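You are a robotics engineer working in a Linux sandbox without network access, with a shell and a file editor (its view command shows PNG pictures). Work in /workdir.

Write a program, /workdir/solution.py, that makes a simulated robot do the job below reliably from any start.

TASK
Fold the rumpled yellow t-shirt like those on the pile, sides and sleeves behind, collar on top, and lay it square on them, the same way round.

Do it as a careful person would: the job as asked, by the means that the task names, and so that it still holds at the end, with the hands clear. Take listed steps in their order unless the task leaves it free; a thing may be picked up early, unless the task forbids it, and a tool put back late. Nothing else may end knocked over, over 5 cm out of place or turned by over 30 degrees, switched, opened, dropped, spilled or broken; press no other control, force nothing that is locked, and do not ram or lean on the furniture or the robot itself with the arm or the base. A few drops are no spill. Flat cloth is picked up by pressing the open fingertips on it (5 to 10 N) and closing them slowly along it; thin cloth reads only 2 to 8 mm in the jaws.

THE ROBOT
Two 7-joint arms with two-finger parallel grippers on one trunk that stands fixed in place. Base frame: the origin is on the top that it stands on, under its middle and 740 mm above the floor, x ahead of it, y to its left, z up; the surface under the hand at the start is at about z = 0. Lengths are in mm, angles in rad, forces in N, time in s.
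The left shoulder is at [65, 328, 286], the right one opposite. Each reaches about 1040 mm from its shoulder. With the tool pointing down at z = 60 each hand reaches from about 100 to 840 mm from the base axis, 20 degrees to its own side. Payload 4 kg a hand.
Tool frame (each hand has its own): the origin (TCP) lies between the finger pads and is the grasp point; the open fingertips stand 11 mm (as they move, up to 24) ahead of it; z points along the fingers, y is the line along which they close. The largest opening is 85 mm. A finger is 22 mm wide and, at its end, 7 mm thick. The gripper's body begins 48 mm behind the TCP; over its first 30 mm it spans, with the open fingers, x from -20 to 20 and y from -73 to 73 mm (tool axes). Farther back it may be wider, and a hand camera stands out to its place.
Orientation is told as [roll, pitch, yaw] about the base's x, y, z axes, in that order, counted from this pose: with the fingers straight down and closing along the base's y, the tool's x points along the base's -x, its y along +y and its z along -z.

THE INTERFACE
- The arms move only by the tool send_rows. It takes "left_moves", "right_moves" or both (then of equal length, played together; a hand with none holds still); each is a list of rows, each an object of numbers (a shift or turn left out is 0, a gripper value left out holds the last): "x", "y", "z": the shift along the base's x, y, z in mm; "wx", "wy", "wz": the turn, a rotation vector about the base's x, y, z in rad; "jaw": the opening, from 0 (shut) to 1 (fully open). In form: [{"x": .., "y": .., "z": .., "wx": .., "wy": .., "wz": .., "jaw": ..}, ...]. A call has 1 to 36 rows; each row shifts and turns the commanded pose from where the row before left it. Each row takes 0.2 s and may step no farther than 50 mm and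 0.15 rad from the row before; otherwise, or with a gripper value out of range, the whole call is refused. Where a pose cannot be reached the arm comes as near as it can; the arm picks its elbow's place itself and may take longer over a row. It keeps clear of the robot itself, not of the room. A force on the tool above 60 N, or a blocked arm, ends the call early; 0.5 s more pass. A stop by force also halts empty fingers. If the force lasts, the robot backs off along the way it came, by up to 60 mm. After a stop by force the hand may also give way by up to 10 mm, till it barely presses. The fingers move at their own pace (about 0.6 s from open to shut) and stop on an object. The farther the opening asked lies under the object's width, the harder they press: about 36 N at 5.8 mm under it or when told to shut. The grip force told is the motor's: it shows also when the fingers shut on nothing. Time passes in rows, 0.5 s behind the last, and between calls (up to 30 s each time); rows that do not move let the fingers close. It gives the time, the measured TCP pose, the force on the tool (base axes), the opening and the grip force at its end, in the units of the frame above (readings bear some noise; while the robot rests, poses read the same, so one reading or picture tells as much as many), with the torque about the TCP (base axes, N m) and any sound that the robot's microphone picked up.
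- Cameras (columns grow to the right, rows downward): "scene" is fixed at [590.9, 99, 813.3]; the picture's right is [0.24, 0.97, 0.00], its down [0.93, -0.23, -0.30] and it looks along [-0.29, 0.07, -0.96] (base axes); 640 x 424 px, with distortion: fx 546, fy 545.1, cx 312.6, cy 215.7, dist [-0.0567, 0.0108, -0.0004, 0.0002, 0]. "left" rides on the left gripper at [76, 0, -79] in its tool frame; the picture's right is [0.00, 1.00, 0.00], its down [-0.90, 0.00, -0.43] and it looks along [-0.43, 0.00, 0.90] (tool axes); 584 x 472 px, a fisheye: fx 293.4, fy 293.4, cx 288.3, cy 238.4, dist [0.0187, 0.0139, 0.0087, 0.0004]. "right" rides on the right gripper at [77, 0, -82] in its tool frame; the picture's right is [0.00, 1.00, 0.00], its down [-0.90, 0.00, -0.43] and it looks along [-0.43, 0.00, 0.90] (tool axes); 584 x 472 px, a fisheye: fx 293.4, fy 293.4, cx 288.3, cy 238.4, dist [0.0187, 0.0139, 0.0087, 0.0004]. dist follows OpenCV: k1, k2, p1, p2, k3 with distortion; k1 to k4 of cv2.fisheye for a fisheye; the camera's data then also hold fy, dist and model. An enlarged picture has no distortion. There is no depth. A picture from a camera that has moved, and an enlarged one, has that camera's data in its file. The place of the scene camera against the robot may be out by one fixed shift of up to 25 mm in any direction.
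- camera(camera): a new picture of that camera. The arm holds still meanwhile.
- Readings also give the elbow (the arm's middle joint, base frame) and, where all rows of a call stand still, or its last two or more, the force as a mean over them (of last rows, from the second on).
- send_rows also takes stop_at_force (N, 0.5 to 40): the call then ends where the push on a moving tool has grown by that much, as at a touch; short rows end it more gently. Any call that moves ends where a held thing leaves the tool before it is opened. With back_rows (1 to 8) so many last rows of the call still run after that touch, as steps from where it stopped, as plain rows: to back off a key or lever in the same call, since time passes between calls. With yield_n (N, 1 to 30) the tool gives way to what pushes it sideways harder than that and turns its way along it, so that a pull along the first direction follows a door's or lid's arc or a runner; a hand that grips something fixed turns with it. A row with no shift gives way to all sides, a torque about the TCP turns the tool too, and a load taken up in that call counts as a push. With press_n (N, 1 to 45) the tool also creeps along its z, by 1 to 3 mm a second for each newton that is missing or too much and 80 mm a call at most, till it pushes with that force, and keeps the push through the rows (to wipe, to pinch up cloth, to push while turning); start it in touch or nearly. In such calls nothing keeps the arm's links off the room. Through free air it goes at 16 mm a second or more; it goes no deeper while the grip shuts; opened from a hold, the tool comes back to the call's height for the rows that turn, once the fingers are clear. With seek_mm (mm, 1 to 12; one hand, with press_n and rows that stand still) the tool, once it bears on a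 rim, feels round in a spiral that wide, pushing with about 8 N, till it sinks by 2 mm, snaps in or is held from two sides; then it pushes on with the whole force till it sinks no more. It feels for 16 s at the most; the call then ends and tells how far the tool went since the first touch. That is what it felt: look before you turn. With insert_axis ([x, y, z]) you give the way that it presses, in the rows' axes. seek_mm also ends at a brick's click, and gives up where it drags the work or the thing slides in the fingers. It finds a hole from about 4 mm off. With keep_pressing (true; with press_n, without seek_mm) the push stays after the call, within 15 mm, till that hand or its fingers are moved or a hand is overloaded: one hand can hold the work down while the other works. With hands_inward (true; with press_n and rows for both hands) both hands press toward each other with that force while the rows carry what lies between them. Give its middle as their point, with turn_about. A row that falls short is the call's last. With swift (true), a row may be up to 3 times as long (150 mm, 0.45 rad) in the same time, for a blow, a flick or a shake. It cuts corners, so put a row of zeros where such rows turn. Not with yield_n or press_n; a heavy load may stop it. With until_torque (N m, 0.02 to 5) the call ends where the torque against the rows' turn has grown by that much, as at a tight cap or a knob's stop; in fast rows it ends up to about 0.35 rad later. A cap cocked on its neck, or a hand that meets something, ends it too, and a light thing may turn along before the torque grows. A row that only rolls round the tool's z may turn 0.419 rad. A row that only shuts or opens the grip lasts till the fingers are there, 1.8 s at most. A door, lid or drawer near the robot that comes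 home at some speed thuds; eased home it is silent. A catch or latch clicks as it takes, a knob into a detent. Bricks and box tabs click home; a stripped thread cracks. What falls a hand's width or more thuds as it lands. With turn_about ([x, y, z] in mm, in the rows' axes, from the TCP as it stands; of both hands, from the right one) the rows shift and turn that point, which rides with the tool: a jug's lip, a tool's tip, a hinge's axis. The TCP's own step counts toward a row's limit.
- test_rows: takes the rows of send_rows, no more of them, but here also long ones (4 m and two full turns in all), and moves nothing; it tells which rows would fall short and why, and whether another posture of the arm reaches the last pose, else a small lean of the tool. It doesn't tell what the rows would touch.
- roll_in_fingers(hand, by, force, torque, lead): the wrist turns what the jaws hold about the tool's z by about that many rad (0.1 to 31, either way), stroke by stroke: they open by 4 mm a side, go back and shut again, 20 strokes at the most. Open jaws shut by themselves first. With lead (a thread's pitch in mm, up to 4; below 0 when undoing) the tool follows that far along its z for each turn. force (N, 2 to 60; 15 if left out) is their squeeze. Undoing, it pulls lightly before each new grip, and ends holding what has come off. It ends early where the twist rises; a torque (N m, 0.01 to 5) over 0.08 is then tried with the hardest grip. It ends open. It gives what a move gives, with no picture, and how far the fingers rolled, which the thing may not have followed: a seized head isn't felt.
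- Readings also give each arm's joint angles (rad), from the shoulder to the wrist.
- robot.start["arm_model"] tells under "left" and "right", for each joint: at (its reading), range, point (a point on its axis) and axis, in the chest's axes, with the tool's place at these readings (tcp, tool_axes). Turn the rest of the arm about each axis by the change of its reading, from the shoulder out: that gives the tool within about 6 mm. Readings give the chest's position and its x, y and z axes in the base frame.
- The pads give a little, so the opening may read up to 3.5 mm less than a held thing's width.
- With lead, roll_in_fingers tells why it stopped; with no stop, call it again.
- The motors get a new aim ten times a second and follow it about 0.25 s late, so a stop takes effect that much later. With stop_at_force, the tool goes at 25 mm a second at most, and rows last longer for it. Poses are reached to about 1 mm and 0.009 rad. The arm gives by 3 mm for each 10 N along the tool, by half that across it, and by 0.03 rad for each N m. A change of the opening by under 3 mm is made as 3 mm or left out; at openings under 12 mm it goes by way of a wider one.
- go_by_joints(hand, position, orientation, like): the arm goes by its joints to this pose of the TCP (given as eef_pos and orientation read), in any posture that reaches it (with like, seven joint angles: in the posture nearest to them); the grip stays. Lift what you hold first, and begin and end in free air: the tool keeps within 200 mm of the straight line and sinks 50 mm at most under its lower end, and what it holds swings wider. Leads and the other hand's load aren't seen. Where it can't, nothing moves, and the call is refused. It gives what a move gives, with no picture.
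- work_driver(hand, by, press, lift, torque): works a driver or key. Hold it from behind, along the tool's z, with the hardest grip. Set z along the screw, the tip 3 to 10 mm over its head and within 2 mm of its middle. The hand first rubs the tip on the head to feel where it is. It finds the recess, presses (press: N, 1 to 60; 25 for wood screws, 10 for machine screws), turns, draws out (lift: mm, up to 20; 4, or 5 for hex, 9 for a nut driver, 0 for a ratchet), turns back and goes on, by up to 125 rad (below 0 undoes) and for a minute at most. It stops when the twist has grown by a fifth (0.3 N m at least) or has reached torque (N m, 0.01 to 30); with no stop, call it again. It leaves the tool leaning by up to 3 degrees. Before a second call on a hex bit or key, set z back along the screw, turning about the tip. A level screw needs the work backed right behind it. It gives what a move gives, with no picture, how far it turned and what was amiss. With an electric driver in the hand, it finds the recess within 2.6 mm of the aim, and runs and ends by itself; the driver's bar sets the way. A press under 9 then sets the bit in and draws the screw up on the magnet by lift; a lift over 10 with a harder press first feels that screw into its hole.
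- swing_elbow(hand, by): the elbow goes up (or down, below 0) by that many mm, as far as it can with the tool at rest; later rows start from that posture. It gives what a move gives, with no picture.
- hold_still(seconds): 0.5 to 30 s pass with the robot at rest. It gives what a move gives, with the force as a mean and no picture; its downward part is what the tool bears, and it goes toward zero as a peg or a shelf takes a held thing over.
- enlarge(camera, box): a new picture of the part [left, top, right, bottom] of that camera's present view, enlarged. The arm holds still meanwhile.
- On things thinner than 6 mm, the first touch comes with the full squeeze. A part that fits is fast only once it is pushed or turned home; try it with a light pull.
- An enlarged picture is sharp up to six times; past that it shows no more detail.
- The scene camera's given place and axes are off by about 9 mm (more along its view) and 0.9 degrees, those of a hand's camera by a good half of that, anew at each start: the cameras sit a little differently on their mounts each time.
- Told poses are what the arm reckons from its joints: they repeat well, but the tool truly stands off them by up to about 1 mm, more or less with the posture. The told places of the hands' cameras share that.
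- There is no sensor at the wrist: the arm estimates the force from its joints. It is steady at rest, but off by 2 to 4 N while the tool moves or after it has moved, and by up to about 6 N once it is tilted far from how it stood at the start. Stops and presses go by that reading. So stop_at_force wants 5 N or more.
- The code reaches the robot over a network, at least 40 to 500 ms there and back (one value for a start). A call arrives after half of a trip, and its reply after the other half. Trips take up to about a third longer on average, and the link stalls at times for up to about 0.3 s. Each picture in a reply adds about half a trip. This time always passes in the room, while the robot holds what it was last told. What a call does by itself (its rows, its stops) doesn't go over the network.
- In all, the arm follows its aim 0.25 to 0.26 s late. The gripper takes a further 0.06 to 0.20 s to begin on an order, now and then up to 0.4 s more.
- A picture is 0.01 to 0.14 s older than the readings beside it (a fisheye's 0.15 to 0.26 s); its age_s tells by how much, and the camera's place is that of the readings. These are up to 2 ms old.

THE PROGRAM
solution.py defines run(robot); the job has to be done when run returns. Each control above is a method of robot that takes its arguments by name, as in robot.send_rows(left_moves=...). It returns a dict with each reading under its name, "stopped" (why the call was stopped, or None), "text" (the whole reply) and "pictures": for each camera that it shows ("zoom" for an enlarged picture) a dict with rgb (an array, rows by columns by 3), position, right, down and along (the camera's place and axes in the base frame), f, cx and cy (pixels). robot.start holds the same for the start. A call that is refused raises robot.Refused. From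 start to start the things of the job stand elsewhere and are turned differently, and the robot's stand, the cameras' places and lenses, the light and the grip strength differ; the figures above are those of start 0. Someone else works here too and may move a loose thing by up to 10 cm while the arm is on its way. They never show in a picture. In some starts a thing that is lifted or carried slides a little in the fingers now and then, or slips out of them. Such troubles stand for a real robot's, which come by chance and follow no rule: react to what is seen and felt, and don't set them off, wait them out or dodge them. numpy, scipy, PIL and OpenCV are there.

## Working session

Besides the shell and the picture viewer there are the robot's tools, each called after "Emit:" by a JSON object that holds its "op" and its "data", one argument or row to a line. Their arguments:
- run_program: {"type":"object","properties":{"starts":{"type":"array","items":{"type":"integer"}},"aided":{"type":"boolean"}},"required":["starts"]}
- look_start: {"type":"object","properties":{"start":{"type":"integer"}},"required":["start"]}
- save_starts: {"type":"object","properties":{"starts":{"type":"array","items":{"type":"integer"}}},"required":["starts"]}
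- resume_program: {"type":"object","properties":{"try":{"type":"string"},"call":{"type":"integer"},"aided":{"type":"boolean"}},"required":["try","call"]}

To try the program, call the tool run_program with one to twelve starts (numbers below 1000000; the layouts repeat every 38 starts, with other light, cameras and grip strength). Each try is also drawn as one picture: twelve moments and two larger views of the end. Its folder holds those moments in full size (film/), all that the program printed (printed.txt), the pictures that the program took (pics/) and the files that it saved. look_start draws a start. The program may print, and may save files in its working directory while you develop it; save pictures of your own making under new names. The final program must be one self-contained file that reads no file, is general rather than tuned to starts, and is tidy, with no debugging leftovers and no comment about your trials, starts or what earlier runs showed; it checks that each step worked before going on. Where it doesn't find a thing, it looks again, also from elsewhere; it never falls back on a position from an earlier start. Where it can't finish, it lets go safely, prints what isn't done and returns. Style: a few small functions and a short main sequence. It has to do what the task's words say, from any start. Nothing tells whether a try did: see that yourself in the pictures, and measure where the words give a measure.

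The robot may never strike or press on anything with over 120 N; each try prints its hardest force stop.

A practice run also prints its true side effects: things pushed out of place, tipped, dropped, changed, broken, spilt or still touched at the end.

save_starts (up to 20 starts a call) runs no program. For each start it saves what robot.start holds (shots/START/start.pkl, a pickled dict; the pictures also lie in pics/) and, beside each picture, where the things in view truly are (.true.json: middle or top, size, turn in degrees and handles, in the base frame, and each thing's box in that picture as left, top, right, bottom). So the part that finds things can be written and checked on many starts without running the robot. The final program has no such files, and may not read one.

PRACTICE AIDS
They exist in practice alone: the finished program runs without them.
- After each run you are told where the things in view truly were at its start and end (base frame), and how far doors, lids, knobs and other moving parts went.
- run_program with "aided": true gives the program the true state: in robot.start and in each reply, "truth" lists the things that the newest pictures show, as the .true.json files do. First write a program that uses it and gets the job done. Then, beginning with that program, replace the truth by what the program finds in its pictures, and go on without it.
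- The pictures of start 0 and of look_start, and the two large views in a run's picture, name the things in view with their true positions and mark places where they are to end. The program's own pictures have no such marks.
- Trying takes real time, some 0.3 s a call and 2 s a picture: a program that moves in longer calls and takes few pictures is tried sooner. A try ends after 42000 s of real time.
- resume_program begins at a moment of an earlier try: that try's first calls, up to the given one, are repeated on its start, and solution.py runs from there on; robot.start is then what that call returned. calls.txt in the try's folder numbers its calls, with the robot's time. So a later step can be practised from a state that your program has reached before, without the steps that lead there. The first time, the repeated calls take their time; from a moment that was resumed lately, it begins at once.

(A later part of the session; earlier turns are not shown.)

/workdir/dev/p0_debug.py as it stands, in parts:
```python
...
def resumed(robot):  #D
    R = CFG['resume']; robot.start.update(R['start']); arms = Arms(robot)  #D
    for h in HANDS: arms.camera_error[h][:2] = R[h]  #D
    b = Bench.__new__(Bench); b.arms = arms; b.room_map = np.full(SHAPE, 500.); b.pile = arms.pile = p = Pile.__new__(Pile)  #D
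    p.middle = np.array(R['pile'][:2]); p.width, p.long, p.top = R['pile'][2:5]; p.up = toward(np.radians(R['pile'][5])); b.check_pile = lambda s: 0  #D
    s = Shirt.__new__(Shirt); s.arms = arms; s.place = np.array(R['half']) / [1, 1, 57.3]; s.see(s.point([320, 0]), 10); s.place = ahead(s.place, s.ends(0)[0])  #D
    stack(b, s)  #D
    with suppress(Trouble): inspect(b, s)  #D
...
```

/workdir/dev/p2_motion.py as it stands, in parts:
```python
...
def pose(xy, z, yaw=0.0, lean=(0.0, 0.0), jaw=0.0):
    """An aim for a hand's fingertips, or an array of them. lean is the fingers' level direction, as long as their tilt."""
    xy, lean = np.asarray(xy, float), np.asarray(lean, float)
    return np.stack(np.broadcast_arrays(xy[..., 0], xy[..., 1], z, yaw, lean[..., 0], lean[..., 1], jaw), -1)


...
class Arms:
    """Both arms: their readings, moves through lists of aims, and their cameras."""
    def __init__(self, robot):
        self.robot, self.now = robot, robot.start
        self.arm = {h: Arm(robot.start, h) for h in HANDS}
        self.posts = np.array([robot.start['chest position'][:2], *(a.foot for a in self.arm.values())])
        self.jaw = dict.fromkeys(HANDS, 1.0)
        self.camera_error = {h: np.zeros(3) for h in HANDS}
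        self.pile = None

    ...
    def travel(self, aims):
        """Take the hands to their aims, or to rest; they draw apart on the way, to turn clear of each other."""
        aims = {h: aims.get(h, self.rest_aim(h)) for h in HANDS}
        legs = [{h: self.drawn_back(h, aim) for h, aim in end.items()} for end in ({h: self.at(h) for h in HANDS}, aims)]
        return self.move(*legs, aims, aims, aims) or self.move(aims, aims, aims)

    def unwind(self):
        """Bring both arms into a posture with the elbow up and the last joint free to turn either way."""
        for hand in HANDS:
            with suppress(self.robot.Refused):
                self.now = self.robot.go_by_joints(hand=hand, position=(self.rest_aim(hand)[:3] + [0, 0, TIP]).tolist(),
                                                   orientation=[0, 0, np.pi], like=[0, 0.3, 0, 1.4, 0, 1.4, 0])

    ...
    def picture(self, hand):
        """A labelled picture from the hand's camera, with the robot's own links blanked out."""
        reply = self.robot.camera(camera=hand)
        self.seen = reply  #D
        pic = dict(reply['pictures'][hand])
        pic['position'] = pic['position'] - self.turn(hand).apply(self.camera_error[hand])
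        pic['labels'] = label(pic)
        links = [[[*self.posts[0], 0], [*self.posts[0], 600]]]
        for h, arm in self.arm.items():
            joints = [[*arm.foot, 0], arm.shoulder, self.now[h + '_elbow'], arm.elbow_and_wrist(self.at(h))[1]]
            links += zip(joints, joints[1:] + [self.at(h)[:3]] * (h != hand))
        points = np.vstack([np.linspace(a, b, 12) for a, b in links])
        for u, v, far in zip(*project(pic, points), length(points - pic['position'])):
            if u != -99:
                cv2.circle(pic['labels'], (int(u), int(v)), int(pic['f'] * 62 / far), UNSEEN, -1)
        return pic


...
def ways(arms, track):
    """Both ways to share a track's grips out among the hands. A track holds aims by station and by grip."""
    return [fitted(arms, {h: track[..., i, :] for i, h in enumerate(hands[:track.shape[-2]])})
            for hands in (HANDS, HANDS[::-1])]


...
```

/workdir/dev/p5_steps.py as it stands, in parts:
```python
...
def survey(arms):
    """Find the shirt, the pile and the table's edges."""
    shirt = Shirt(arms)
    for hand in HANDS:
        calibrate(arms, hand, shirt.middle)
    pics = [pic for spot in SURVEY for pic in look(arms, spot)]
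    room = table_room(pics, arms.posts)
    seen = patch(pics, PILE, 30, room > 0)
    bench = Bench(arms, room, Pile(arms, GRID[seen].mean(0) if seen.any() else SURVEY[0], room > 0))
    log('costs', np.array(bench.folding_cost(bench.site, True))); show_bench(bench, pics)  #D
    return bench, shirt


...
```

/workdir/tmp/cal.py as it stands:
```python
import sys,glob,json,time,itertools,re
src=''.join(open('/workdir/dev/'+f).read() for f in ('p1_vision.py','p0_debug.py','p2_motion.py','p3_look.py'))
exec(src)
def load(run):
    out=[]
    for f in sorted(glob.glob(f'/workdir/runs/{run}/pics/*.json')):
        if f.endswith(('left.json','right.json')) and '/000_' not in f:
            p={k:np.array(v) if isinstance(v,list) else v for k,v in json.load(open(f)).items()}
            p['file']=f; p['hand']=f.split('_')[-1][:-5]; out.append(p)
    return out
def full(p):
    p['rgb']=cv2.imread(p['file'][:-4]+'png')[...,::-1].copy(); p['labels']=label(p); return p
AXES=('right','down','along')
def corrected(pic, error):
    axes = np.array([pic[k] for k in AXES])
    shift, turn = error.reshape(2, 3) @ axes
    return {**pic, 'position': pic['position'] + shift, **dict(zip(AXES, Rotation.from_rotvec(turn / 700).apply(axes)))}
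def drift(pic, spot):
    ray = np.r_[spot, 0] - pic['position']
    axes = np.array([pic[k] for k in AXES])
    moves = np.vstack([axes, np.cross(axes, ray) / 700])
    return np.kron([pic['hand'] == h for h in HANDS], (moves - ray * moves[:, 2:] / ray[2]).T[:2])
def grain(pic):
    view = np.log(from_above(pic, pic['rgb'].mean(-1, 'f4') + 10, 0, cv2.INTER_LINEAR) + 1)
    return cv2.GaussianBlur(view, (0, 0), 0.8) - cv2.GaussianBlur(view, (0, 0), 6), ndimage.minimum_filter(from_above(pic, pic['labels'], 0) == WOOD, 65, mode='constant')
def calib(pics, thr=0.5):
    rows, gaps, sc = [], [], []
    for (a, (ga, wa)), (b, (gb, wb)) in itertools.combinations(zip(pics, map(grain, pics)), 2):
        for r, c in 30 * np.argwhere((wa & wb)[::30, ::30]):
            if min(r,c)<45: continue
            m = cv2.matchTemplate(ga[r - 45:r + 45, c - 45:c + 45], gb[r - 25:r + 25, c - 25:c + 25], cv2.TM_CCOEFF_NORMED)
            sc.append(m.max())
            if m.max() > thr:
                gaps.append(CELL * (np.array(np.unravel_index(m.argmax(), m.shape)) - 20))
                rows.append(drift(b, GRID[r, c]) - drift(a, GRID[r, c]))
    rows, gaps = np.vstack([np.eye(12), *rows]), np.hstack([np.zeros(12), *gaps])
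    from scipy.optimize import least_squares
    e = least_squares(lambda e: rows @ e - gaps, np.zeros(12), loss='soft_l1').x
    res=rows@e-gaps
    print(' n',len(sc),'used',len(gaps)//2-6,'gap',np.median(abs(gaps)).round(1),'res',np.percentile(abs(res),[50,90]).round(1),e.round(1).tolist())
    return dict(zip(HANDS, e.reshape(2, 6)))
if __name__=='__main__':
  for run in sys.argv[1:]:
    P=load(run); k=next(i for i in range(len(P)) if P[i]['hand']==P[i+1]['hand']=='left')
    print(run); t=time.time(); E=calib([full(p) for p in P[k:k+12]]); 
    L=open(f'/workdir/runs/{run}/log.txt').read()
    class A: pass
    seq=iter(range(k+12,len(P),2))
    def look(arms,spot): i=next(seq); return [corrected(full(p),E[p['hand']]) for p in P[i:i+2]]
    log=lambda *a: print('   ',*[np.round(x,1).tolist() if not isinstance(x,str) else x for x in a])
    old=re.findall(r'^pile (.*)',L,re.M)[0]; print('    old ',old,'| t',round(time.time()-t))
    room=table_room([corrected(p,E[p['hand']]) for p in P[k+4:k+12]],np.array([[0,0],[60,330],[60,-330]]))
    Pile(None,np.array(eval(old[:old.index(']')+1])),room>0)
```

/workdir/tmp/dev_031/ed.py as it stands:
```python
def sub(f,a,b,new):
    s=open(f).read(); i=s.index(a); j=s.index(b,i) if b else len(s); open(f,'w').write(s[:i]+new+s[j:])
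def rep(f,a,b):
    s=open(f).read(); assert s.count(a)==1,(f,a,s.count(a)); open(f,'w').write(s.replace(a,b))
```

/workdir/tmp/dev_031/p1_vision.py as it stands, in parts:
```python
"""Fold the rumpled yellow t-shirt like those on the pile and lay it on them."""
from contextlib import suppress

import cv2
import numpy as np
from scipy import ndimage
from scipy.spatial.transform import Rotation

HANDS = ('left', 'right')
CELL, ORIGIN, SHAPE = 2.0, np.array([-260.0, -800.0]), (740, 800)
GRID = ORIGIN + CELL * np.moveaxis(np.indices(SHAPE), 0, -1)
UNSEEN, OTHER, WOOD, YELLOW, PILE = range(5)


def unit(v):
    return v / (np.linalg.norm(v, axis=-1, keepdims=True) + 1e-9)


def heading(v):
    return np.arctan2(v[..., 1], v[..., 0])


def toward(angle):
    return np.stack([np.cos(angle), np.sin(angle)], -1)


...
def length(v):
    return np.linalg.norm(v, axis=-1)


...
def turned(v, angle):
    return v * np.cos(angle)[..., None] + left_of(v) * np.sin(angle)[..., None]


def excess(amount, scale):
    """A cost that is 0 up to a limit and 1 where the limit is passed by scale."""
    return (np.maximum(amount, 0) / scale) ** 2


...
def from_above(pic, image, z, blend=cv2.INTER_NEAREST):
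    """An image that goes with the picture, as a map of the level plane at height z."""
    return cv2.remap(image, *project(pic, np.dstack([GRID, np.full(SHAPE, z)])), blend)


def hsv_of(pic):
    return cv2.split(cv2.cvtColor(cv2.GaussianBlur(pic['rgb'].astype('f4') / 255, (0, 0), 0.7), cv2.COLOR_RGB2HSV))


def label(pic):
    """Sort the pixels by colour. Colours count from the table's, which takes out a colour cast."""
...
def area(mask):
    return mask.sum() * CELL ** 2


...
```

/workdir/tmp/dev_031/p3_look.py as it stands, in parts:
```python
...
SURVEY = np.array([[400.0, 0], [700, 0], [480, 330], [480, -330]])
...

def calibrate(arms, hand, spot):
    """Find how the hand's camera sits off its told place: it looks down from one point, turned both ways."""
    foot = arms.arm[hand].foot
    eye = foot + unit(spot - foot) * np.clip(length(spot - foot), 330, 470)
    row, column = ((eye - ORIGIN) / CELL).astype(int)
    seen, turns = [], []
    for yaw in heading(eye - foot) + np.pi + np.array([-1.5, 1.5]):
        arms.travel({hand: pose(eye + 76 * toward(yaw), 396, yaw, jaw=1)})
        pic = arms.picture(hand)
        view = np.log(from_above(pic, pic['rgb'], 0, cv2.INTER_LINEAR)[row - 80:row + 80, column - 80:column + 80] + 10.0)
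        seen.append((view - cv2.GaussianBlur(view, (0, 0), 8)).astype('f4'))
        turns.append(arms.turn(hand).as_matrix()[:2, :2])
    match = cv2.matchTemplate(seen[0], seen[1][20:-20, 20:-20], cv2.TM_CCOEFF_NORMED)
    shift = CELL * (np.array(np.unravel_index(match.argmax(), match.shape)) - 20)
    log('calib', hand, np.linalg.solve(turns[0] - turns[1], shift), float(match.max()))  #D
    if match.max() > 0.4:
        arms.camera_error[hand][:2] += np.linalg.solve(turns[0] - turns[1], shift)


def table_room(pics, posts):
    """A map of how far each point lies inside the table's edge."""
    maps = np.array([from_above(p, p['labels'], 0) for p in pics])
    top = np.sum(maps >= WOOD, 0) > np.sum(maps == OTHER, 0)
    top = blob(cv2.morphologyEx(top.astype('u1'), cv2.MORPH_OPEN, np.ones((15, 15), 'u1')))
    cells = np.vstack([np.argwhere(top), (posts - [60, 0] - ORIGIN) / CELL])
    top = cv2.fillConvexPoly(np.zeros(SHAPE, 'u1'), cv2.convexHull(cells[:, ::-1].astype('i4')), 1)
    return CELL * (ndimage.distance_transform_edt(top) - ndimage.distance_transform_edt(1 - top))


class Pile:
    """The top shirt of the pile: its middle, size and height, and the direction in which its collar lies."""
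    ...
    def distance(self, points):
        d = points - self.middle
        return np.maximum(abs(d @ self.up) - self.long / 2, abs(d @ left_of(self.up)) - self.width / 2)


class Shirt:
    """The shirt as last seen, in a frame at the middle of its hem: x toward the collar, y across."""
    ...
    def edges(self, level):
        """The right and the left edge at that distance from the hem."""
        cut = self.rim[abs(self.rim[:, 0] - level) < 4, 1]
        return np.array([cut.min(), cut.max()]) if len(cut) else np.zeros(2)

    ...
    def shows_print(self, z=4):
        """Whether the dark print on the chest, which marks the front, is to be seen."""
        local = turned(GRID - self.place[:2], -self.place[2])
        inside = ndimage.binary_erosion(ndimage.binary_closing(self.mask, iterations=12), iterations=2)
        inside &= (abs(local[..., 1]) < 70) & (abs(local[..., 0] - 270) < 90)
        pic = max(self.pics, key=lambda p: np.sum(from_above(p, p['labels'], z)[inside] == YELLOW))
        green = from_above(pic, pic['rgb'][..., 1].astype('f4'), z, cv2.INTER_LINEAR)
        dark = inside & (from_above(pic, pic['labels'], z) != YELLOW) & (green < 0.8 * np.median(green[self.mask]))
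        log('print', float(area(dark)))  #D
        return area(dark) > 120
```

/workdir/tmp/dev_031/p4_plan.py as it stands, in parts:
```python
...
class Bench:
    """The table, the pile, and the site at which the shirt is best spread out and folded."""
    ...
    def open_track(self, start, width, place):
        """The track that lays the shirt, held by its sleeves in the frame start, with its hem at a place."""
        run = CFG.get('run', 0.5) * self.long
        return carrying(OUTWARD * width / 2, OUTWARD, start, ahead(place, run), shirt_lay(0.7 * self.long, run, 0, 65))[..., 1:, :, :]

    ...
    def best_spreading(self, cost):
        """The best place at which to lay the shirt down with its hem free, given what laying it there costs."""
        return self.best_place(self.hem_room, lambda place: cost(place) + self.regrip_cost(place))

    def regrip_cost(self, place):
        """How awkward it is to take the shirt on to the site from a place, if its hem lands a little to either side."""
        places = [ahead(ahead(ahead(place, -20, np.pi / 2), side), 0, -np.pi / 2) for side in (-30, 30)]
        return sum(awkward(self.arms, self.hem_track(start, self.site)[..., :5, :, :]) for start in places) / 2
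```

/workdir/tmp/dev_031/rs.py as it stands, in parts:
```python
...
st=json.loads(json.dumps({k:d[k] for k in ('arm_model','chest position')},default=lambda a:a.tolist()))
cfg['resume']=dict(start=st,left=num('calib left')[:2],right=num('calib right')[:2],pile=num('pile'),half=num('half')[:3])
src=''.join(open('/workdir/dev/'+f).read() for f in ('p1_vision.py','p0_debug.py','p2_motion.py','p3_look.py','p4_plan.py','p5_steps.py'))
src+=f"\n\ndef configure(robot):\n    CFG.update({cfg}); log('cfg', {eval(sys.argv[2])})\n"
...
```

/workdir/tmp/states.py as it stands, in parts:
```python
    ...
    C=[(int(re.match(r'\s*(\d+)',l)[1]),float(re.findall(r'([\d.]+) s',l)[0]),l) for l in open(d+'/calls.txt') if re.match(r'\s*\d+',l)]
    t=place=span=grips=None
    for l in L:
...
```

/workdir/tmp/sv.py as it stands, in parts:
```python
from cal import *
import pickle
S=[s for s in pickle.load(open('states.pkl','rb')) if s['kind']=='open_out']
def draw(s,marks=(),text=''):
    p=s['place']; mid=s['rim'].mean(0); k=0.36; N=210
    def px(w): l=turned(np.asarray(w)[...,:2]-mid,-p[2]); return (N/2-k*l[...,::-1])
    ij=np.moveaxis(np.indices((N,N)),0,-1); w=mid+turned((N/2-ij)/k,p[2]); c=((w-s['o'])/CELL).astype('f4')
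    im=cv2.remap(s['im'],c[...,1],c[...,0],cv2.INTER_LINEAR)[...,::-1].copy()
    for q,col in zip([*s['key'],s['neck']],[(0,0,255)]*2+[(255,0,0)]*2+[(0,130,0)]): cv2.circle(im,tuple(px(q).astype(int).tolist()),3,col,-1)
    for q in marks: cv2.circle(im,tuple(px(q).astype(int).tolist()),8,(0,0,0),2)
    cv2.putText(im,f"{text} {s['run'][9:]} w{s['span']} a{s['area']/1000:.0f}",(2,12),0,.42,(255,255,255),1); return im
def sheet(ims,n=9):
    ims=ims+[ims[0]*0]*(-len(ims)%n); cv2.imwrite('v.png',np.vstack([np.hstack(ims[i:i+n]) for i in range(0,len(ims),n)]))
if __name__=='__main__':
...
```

View /workdir/tmp/v.png

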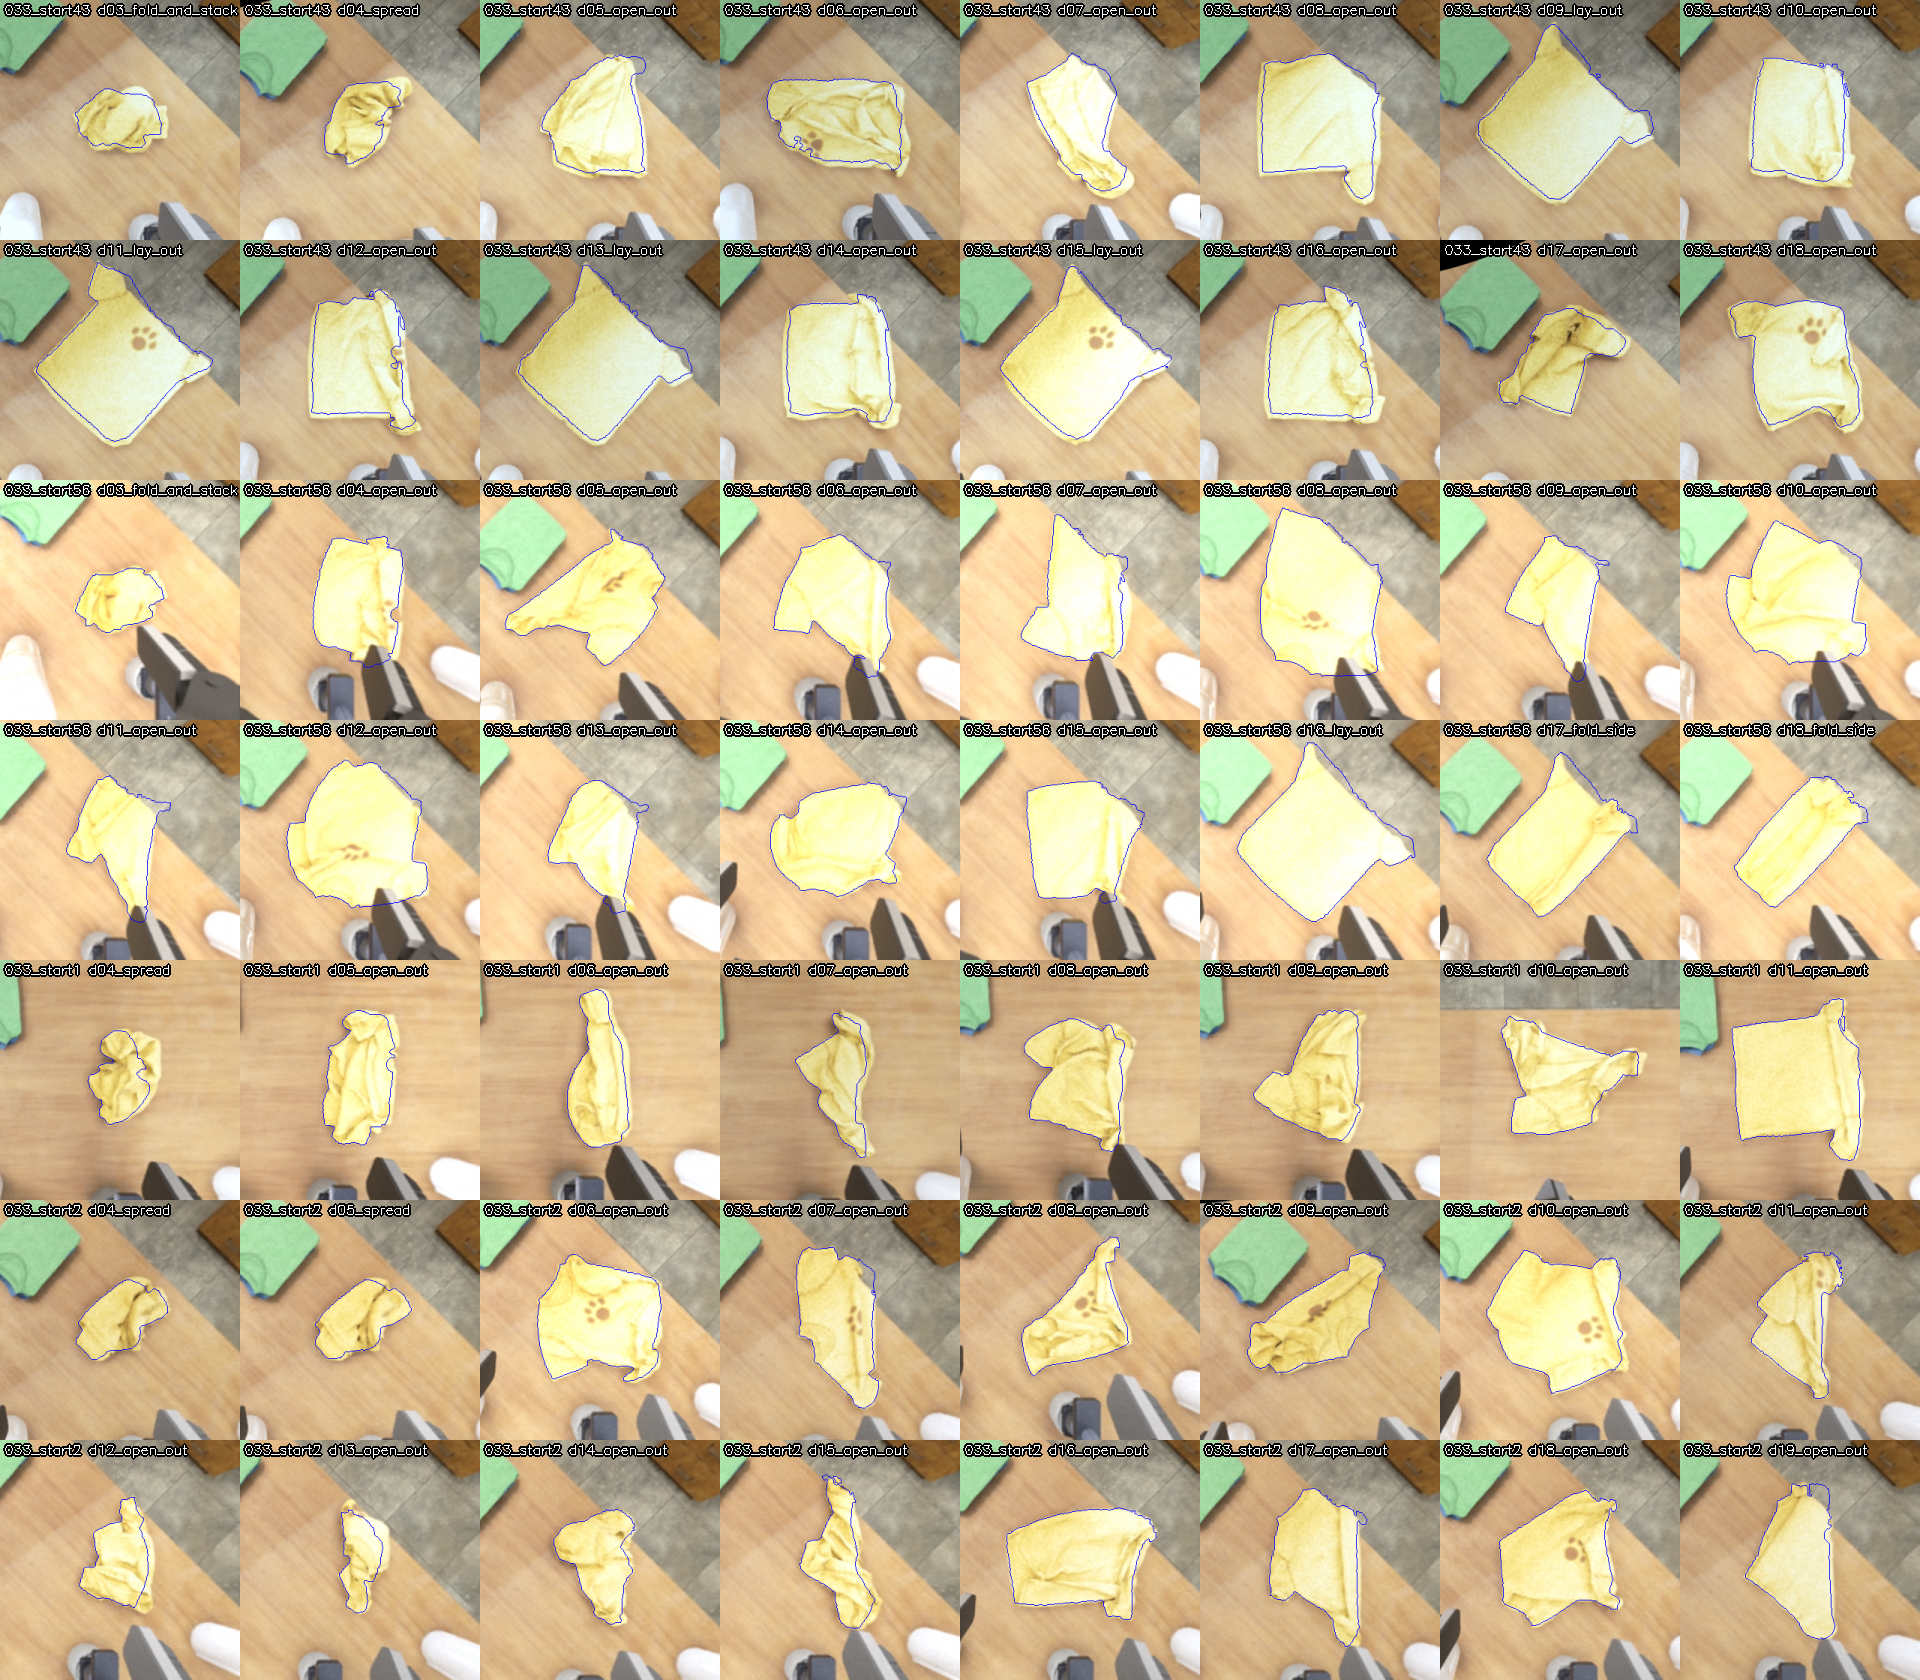

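```bash
cd /workdir/runs; ls 033_start2/pics/*.png | wc -l; ls 033_start2/pics/*.png | sed 's/.*\///' | tr '\n' ' '; grep -c "TRUE open_out" 033_start2/log.txt; ls 033_start2/d*open_out.png | wc -l
```

```text
133
000_left.png 000_right.png 000_scene.png 006_left.png 007_right.png 010_left.png 011_right.png 014_left.png 017_left.png 019_right.png 022_right.png 028_left.png 030_right.png 032_left.png 033_right.png 036_left.png 037_right.png 043_left.png 044_right.png 050_left.png 051_right.png 058_left.png 059_right.png 083_left.png 084_right.png 087_left.png 088_right.png 098_left.png 099_right.png 120_left.png 121_right.png 142_left.png 143_right.png 162_left.png 164_right.png 178_left.png 179_right.png 198_left.png 199_right.png 218_left.png 219_right.png 238_left.png 239_right.png 258_left.png 259_right.png 261_left.png 262_right.png 282_left.png 283_right.png 301_left.png 302_right.png 321_left.png 322_right.png 340_left.png 341_right.png 359_left.png 360_right.png 378_left.png 379_right.png 383_left.png 384_right.png 402_left.png 403_right.png 417_left.png 418_right.png 436_left.png 437_right.png 455_left.png 456_right.png 470_left.png 471_right.png 485_left.png 486_right.png 504_left.png 505_right.png 523_left.png 524_right.png 542_left.png 543_right.png 556_left.png 557_right.png 559_left.png 560_right.png 573_left.png 574_right.png 592_left.png 593_right.png 606_left.png 607_right.png 621_left.png 622_right.png 635_left.png 636_right.png 654_left.png 655_right.png 659_left.png 660_right.png 677_left.png 678_right.png 680_left.png 681_right.png 696_left.png 697_right.png 714_left.png 715_right.png 733_left.png 734_right.png 752_left.png 753_right.png 768_left.png 769_right.png 785_left.png 786_right.png 804_left.png 805_right.png 822_left.png 823_right.png 841_left.png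 842_right.png 859_left.png 860_right.png 878_left.png 879_right.png 892_left.png 893_right.png 907_left.png 908_right.png 923_left.png 924_right.png 926_left.png 927_right.png 944_left.png 945_right.png 45
45
```

```bash
cd /workdir/tmp; python3 - <<'E'
s=open('states.py').read()
s=s.replace("    t=place=span","    num=dict(zip([c[0] for c in C if 'camera' in c[2]],P))\n    t=place=span").replace('t+0.7','t+0.5')
open('states.py','w').write(s)
E
python3 states.py | tail -1; python3 sv.py 70 151
```

```text
203
164
```

View /workdir/tmp/v.png

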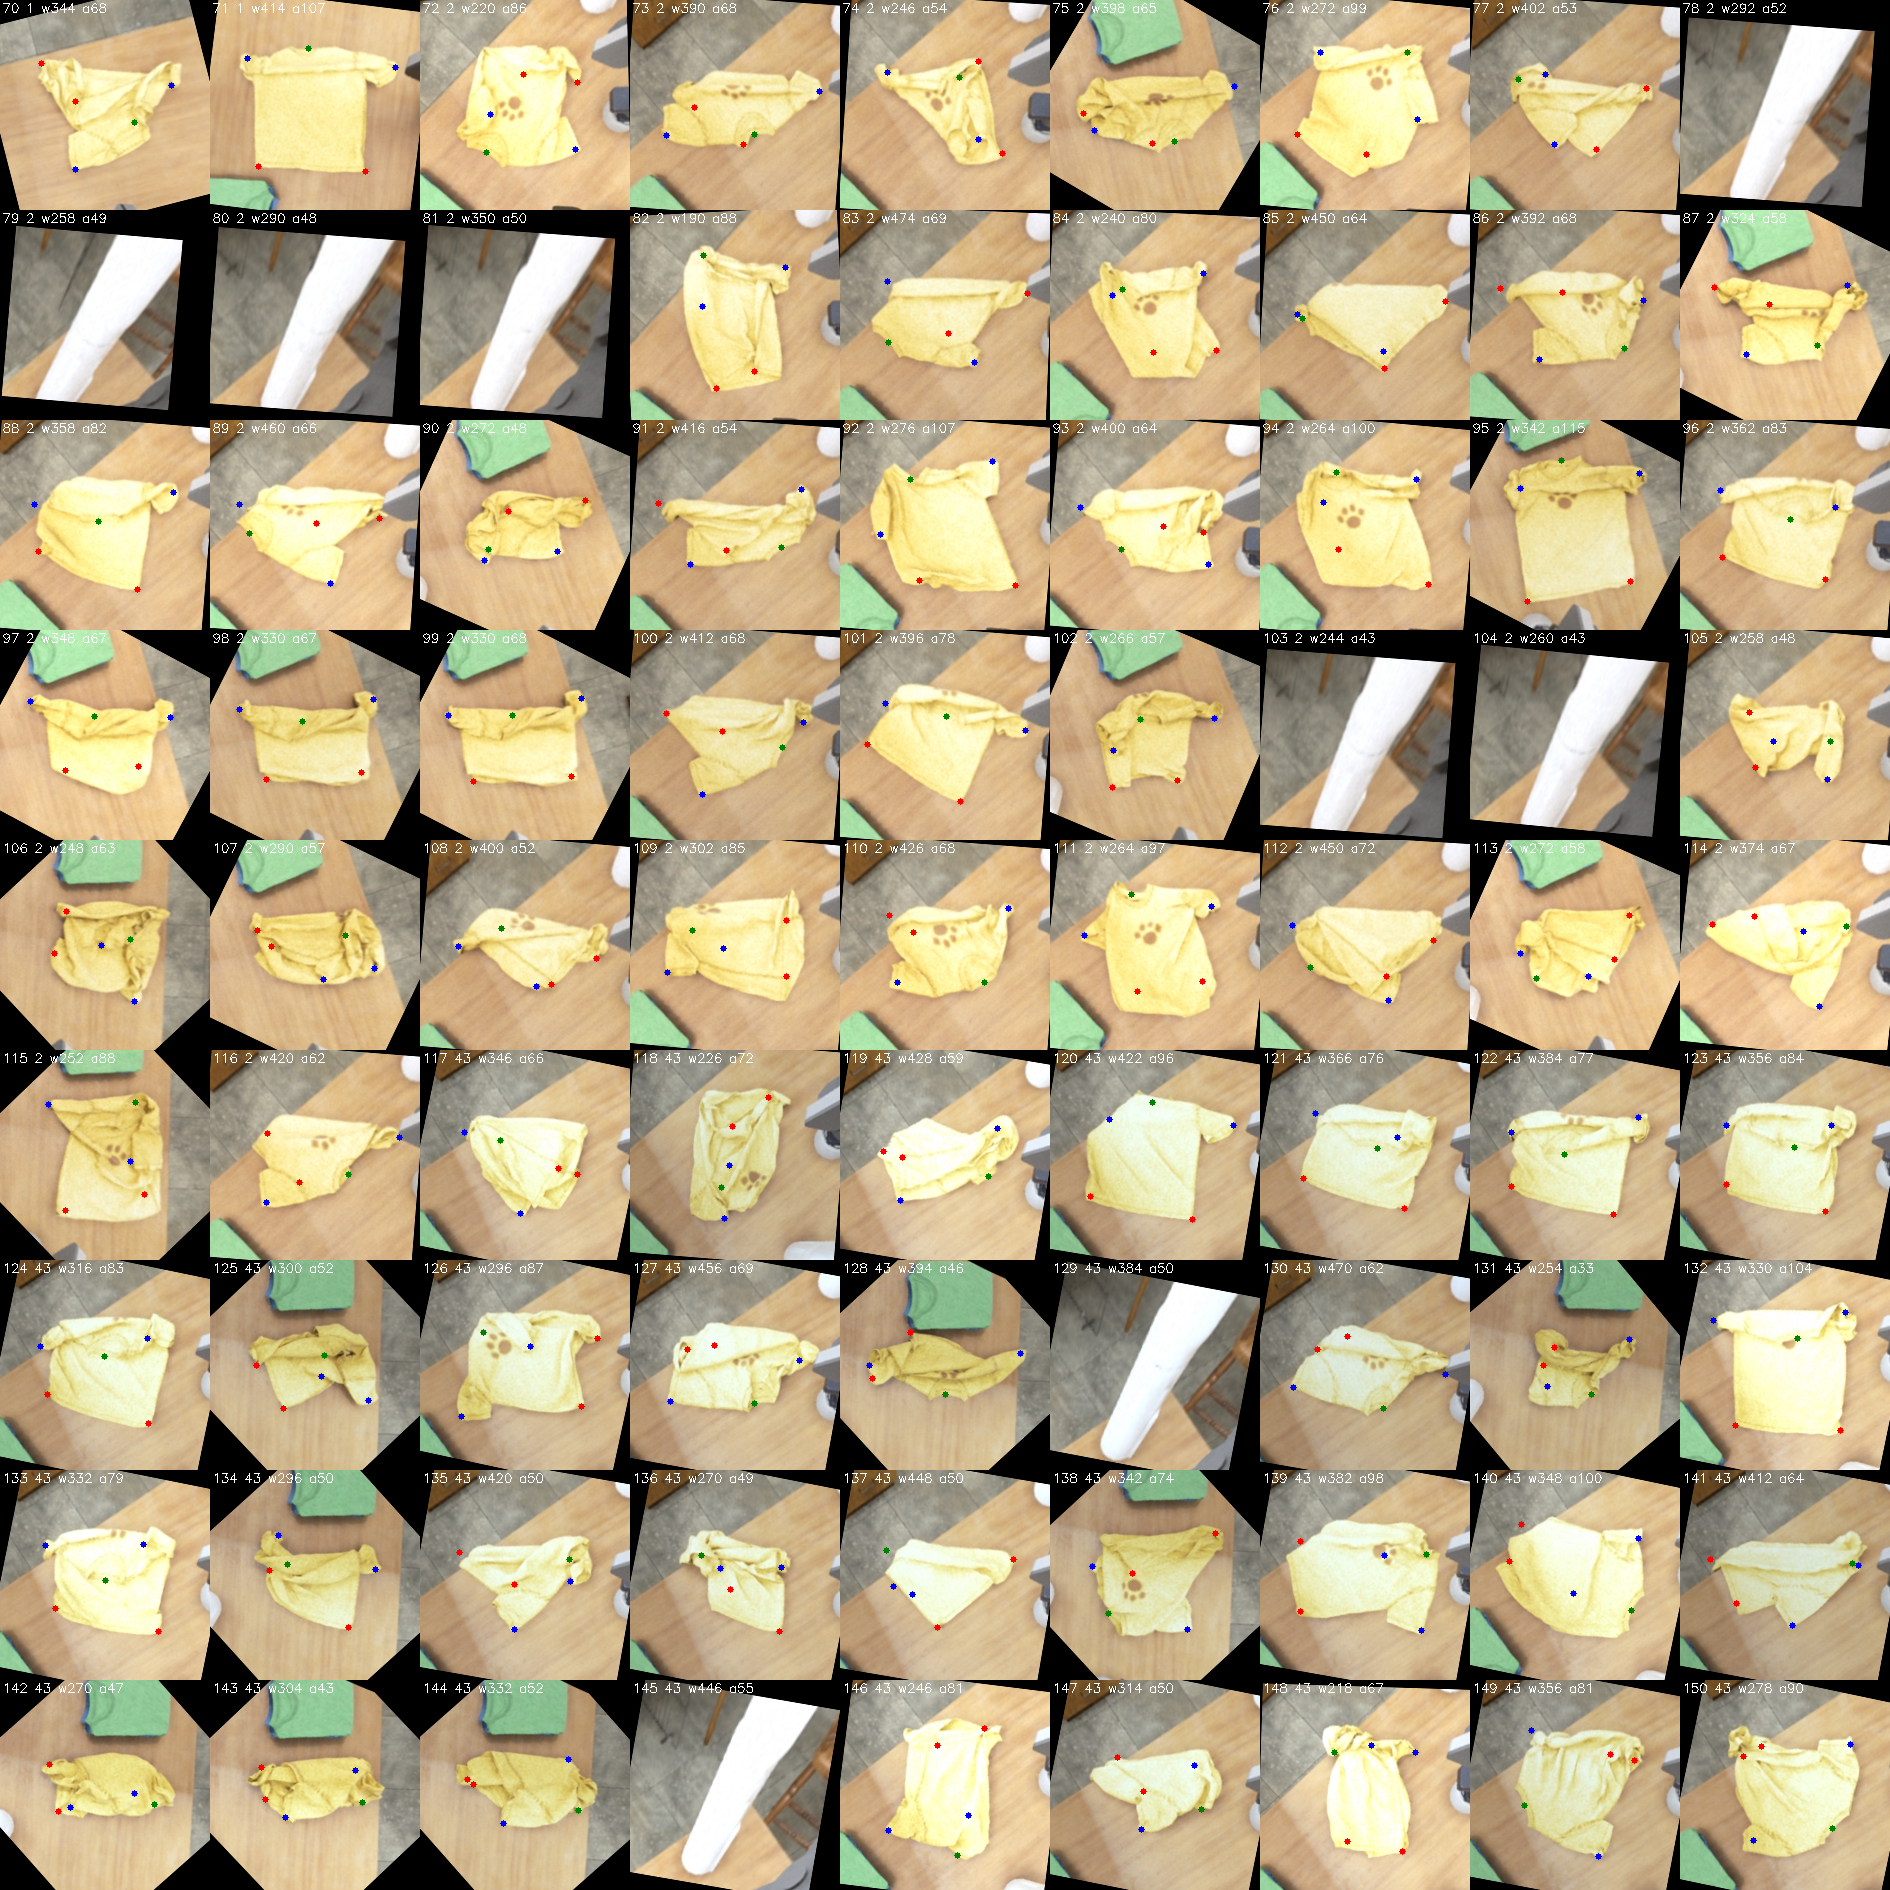

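```bash
cd /workdir/dev; python3 - <<'E'
from ed import *
f='p1_vision.py'
rep(f,"from contextlib import suppress\n","from contextlib import suppress\nfrom itertools import combinations\n")
rep(f,"from scipy import ndimage\n","from scipy import ndimage\nfrom scipy.optimize import least_squares\n")
rep(f,"def hsv_of(pic):",'''def corrected(pic, error):
    """The picture with its camera shifted (mm) and turned (mm at LEVER's end) along and about its own axes."""
    axes = np.array([pic[name] for name in AXES])
    shift, turn = error.reshape(2, 3) @ axes
    axes = Rotation.from_rotvec(turn / LEVER).apply(axes)
    return {**pic, 'position': pic['position'] + shift, **dict(zip(AXES, axes))}


def drift(pic, spot):
    """How a spot on the table's map moves with the errors of both cameras."""
    axes, ray = np.array([pic[name] for name in AXES]), np.r_[spot, 0] - pic['position']
    moves = np.vstack([axes, np.cross(axes, ray) / LEVER])
    return np.kron([pic['hand'] == h for h in HANDS], (moves - ray * moves[:, 2:] / ray[2]).T[:2])


def grain(pic):
    """A map of the table's grain, and where it lies bare all round."""
    view = np.log(from_above(pic, pic['rgb'].mean(-1, 'f4'), 0, cv2.INTER_LINEAR) + 10)
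    bare = ndimage.minimum_filter(from_above(pic, pic['labels'], 0) == WOOD, 65, mode='constant')
    return cv2.GaussianBlur(view, (0, 0), 0.8) - cv2.GaussianBlur(view, (0, 0), 6), bare


def camera_errors(pics):
    """How each hand's camera sits off its told place, found by making the pictures agree on the table's grain."""
    effects, gaps = [np.eye(12)], [np.zeros(12)]
    for (a, grain_a, bare_a), (b, grain_b, bare_b) in combinations([(pic, *grain(pic)) for pic in pics], 2):
        for cell in 30.0 * np.argwhere((bare_a & bare_b)[::30, ::30]):
            match = cv2.matchTemplate(cv2.getRectSubPix(grain_a, (91, 91), cell[::-1]),
                                      cv2.getRectSubPix(grain_b, (51, 51), cell[::-1]), cv2.TM_CCOEFF_NORMED)
            if match.max() > 0.5:
                gaps.append(CELL * (np.array(np.unravel_index(match.argmax(), match.shape)) - 20))
                effects.append(drift(b, ORIGIN + CELL * cell) - drift(a, ORIGIN + CELL * cell))
    effects, gaps = np.vstack(effects), np.hstack(gaps)
    errors = least_squares(lambda errors: effects @ errors - gaps, np.zeros(12), loss='soft_l1').x
    log('calib', len(gaps) // 2, errors, np.percentile(abs(effects @ errors - gaps), [50, 90]))  #D
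    return dict(zip(HANDS, errors.reshape(2, 6)))


def hsv_of(pic):''')
rep(f,"UNSEEN, OTHER, WOOD, YELLOW, PILE = range(5)\n","UNSEEN, OTHER, WOOD, YELLOW, PILE = range(5)\nAXES, LEVER = ('right', 'down', 'along'), 700\n")
f='p2_motion.py'
rep(f,"{h: np.zeros(3) for h in HANDS}","{h: np.zeros(6) for h in HANDS}")
rep(f,"""        pic = dict(reply['pictures'][hand])
        pic['position'] = pic['position'] - self.turn(hand).apply(self.camera_error[hand])
        pic['labels'] = label(pic)
""","""        pic = corrected(reply['pictures'][hand], self.camera_error[hand])
        pic.update(hand=hand, labels=label(pic))
""")
f='p3_look.py'
sub(f,"def calibrate(","def table_room",'''def look_turned(arms, hand, spot):
    """Two pictures down on to the table near a spot, with the hand turned far to either side."""
    foot = arms.arm[hand].foot
    eye = foot + unit(spot - foot) * np.clip(length(spot - foot), 330, 470)
    for yaw in heading(eye - foot) + np.pi + np.array([-1.5, 1.5]):
        arms.travel({hand: pose(eye + 76 * toward(yaw), 396, yaw, jaw=1)})
        yield arms.picture(hand)


''')
rep(f,"return area(dark) > 120","return area(dark) > 500")
f='p5_steps.py'
rep(f,"""    for hand in HANDS:
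        calibrate(arms, hand, shirt.middle)
    pics = [pic for spot in SURVEY for pic in look(arms, spot)]
""","""    turned_pics = [pic for hand in HANDS for pic in look_turned(arms, hand, shirt.middle)]
    pics = [pic for spot in SURVEY for pic in look(arms, spot)]
    arms.camera_error = camera_errors(turned_pics + pics)
    pics = [corrected(pic, arms.camera_error[pic['hand']]) for pic in pics]
""")
rep(f,'''table's edges."""
    shirt = Shirt(arms)
''','''table's edges."""
    arms.camera_error = dict.fromkeys(HANDS, np.zeros(6))
    shirt = Shirt(arms)
''')
rep('p0_debug.py',"arms.camera_error[h][:2] = R[h]","arms.camera_error[h] = np.array(R[h])")
E
cat rs.py; cd ../tmp; cat > benches.py <<'E'
from cal import *
import pickle
log=lambda *a:0
B={}
for run in ['033_start56','033_start2','033_start43','033_start58','033_start75','031_start49','033_start1','033_start52','033_start63','031_start38','033_start24','030_start51','031_start50']:
    n=int(run[9:])%38; st=pickle.load(open(f'/workdir/shots/{n}/start.pkl','rb')); st.pop('pictures')
    P=load(run); k=next(i for i in range(len(P)) if P[i]['hand']==P[i+1]['hand']=='left'); ps=[full(p) for p in P[k:k+12]]; E=camera_errors(ps)
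    room=table_room([corrected(p,E[p['hand']]) for p in ps[4:]],np.array([[0,0],[60,330],[60,-330]]))
    old=re.findall(r'^pile (\[.*?\]) (\S+) (\S+) (\S+) (\S+)',open(f'/workdir/runs/{run}/log.txt').read(),re.M)[0]
    B[n]=dict(start=st,room=room.astype('f2'),pile=[eval(x) for x in old])
pickle.dump(B,open('benches.pkl','wb'))
E
python3 benches.py; cat > bn.py <<'E'
import pickle,sys,types
exec(''.join(open('/workdir/dev/'+f).read() for f in ('p1_vision.py','p0_debug.py','p2_motion.py','p3_look.py','p4_plan.py','p5_steps.py')))
log=lambda *a: print('   ',*[np.round(x,1).tolist() if not isinstance(x,str) else x for x in a])
B=pickle.load(open('benches.pkl','rb'))
def bench(n):
    d=B[n]; arms=Arms(types.SimpleNamespace(start=d['start'])); p=Pile.__new__(Pile); p.middle=np.array(d['pile'][0]); p.width,p.long,p.top=185,224,38; p.up=toward(np.radians(d['pile'][4]))
    return Bench(arms,d['room'].astype(float),p)
def pic(b,places):
    im=np.where(b.room_map[...,None]>0,(110,150,200),(90,90,90)).astype('u1'); im[b.pile.distance(GRID)<0]=(80,200,80)
    for q in b.arms.posts: cv2.circle(im,tuple(((q-ORIGIN)/CELL)[::-1].astype(int).tolist()),25,(255,255,255),-1)
    h=np.array([[0,158],[262,158],[270,205],[385,160],[428,60],[412,0.]])
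    for pl,h,col in [(b.site,h,(255,0,0))]+[(p,np.array([[-10,158],[170,158],[170,w/2+30],[250,w/2+30.]]),c) for p,w,c in places]:
        h=turned(np.vstack([h,(h*[1,-1])[::-1]]),pl[2])+pl[:2]; cv2.polylines(im,[((h-ORIGIN)/CELL)[:,::-1].astype('i4')],True,col,2)
    return im[100:620,150:700][::-1,::-1]
E
cat > t1.py <<'E'
from bn import *
ims=[]
for n in (18,2,5,20,37,11):
    print(n); b=bench(n); pl=[]
    for way,give,col in ((0,1e9,(0,0,255)),(0,12,(0,255,255)),(1,12,(255,0,255))):
        w=420
        def cost(p):
            t=b.open_track(np.array([450,0,np.pi*(1-way)]),w,p)
            return ways(b.arms,t)[way][1]+excess(50-b.room(t[...,-1,:,:2]),give).sum(-1)
        p=b.best_spreading(cost); pl.append((p,w,col)); print('        regrip',b.regrip_cost(p).round(1),'ends',b.room(b.open_track(np.array([450,0,0]),w,p)[-1,:,:2]))
    ims.append(pic(b,pl))
cv2.imwrite('v.png',np.vstack([np.hstack(ims[:3]),np.hstack(ims[3:])]))
E
python3 t1.py
```

```text
import sys,pickle,re,numpy as np
# rs.py 016_start12 "dict(...)" -> solution.py that resumes at the carry
run=sys.argv[1]; cfg=eval(sys.argv[2]); L=open(f'/workdir/runs/{run}/log.txt').read().split('\n')
num=lambda k:[float(x) for x in re.findall(r'-?\d+\.?\d*',[l for l in L if l.startswith(k)][-1])]
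d=pickle.load(open(f"/workdir/shots/{run.split('start')[1]}/start.pkl",'rb'))
import json
st=json.loads(json.dumps({k:d[k] for k in ('arm_model','chest position')},default=lambda a:a.tolist()))
cfg['resume']=dict(start=st,left=num('calib left')[:2],right=num('calib right')[:2],pile=num('pile'),half=num('half')[:3])
src=''.join(open('/workdir/dev/'+f).read() for f in ('p1_vision.py','p0_debug.py','p2_motion.py','p3_look.py','p4_plan.py','p5_steps.py'))
src+=f"\n\ndef configure(robot):\n    CFG.update({cfg}); log('cfg', {eval(sys.argv[2])})\n"
open('/workdir/solution.py','w').write(src)
18
    place [191.7, 132.9, -44.0] room 11.8 total 42.1
    place [286.5, 79.0, -89.3] room 5.6 total 23.3
        regrip 4.4 ends [155.625  -96.1875]
    place [281.8, -88.4, 81.6] room 57.2 total 76.4
        regrip 3.7 ends [ 49.53125 224.875  ]
    place [212.8, 30.6, 47.2] room 12.1 total 41.5
        regrip 2.6 ends [ 21.265625 325.25    ]
2
    place [242.5, 137.7, -42.8] room 5.5 total 15.7
    place [316.3, 100.7, -85.9] room 1.8 total 8.1
        regrip 2.6 ends [176.      -50.90625]
    place [260.2, 132.6, -74.8] room 1.0 total 28.0
        regrip 7.3 ends [166.     22.625]
    place [247.2, 28.2, 45.5] room 3.5 total 10.9
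        regrip 1.8 ends [ 41.03125 324.     ]
5
    place [242.3, 202.6, -42.3] room 5.9 total 16.9
    place [313.9, 146.2, -80.2] room 2.7 total 7.3
        regrip 2.3 ends [181.      -62.21875]
    place [281.5, -40.2, 93.2] room 7.8 total 32.5
        regrip 4.0 ends [147.125 130.25 ]
    place [264.8, 61.3, 53.2] room 2.2 total 11.3
        regrip 1.7 ends [ 32.5625 309.75  ]
20
    place [238.0, 61.2, -42.2] room 5.9 total 17.5
    place [337.0, 36.1, -96.6] room 1.6 total 15.0
        regrip 5.6 ends [140.75   -60.8125]
    place [266.1, -135.6, 74.5] room 12.8 total 31.4
        regrip 6.3 ends [ 90.5 182. ]
    place [235.9, -12.3, -39.4] room 1.9 total 9.1
        regrip 1.9 ends [41.03125 82.     ]
37
    place [263.3, 202.7, -41.3] room 2.7 total 10.5
    place [318.4, 139.2, -81.0] room 0.6 total 4.8
        regrip 2.2 ends [189.5   -22.625]
    place [325.2, -48.9, 94.0] room 0.7 total 12.9
        regrip 3.7 ends [164. 168.]
    place [295.2, 50.9, 52.2] room 0.0 total 2.0
        regrip 1.5 ends [ 49.53125 336.5    ]
11
    place [145.6, -0.5, -8.5] room 2.6 total 9.9
    place [299.6, 130.1, -80.5] room 1.2 total 6.7
        regrip 2.2 ends [194. -42.]
    place [296.7, 14.8, -97.7] room 0.2 total 26.8
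        regrip 2.3 ends [126.  26.]
    place [221.9, 0.8, -3.4] room 0.0 total 0.8
        regrip 0.8 ends [76. 54.]
```

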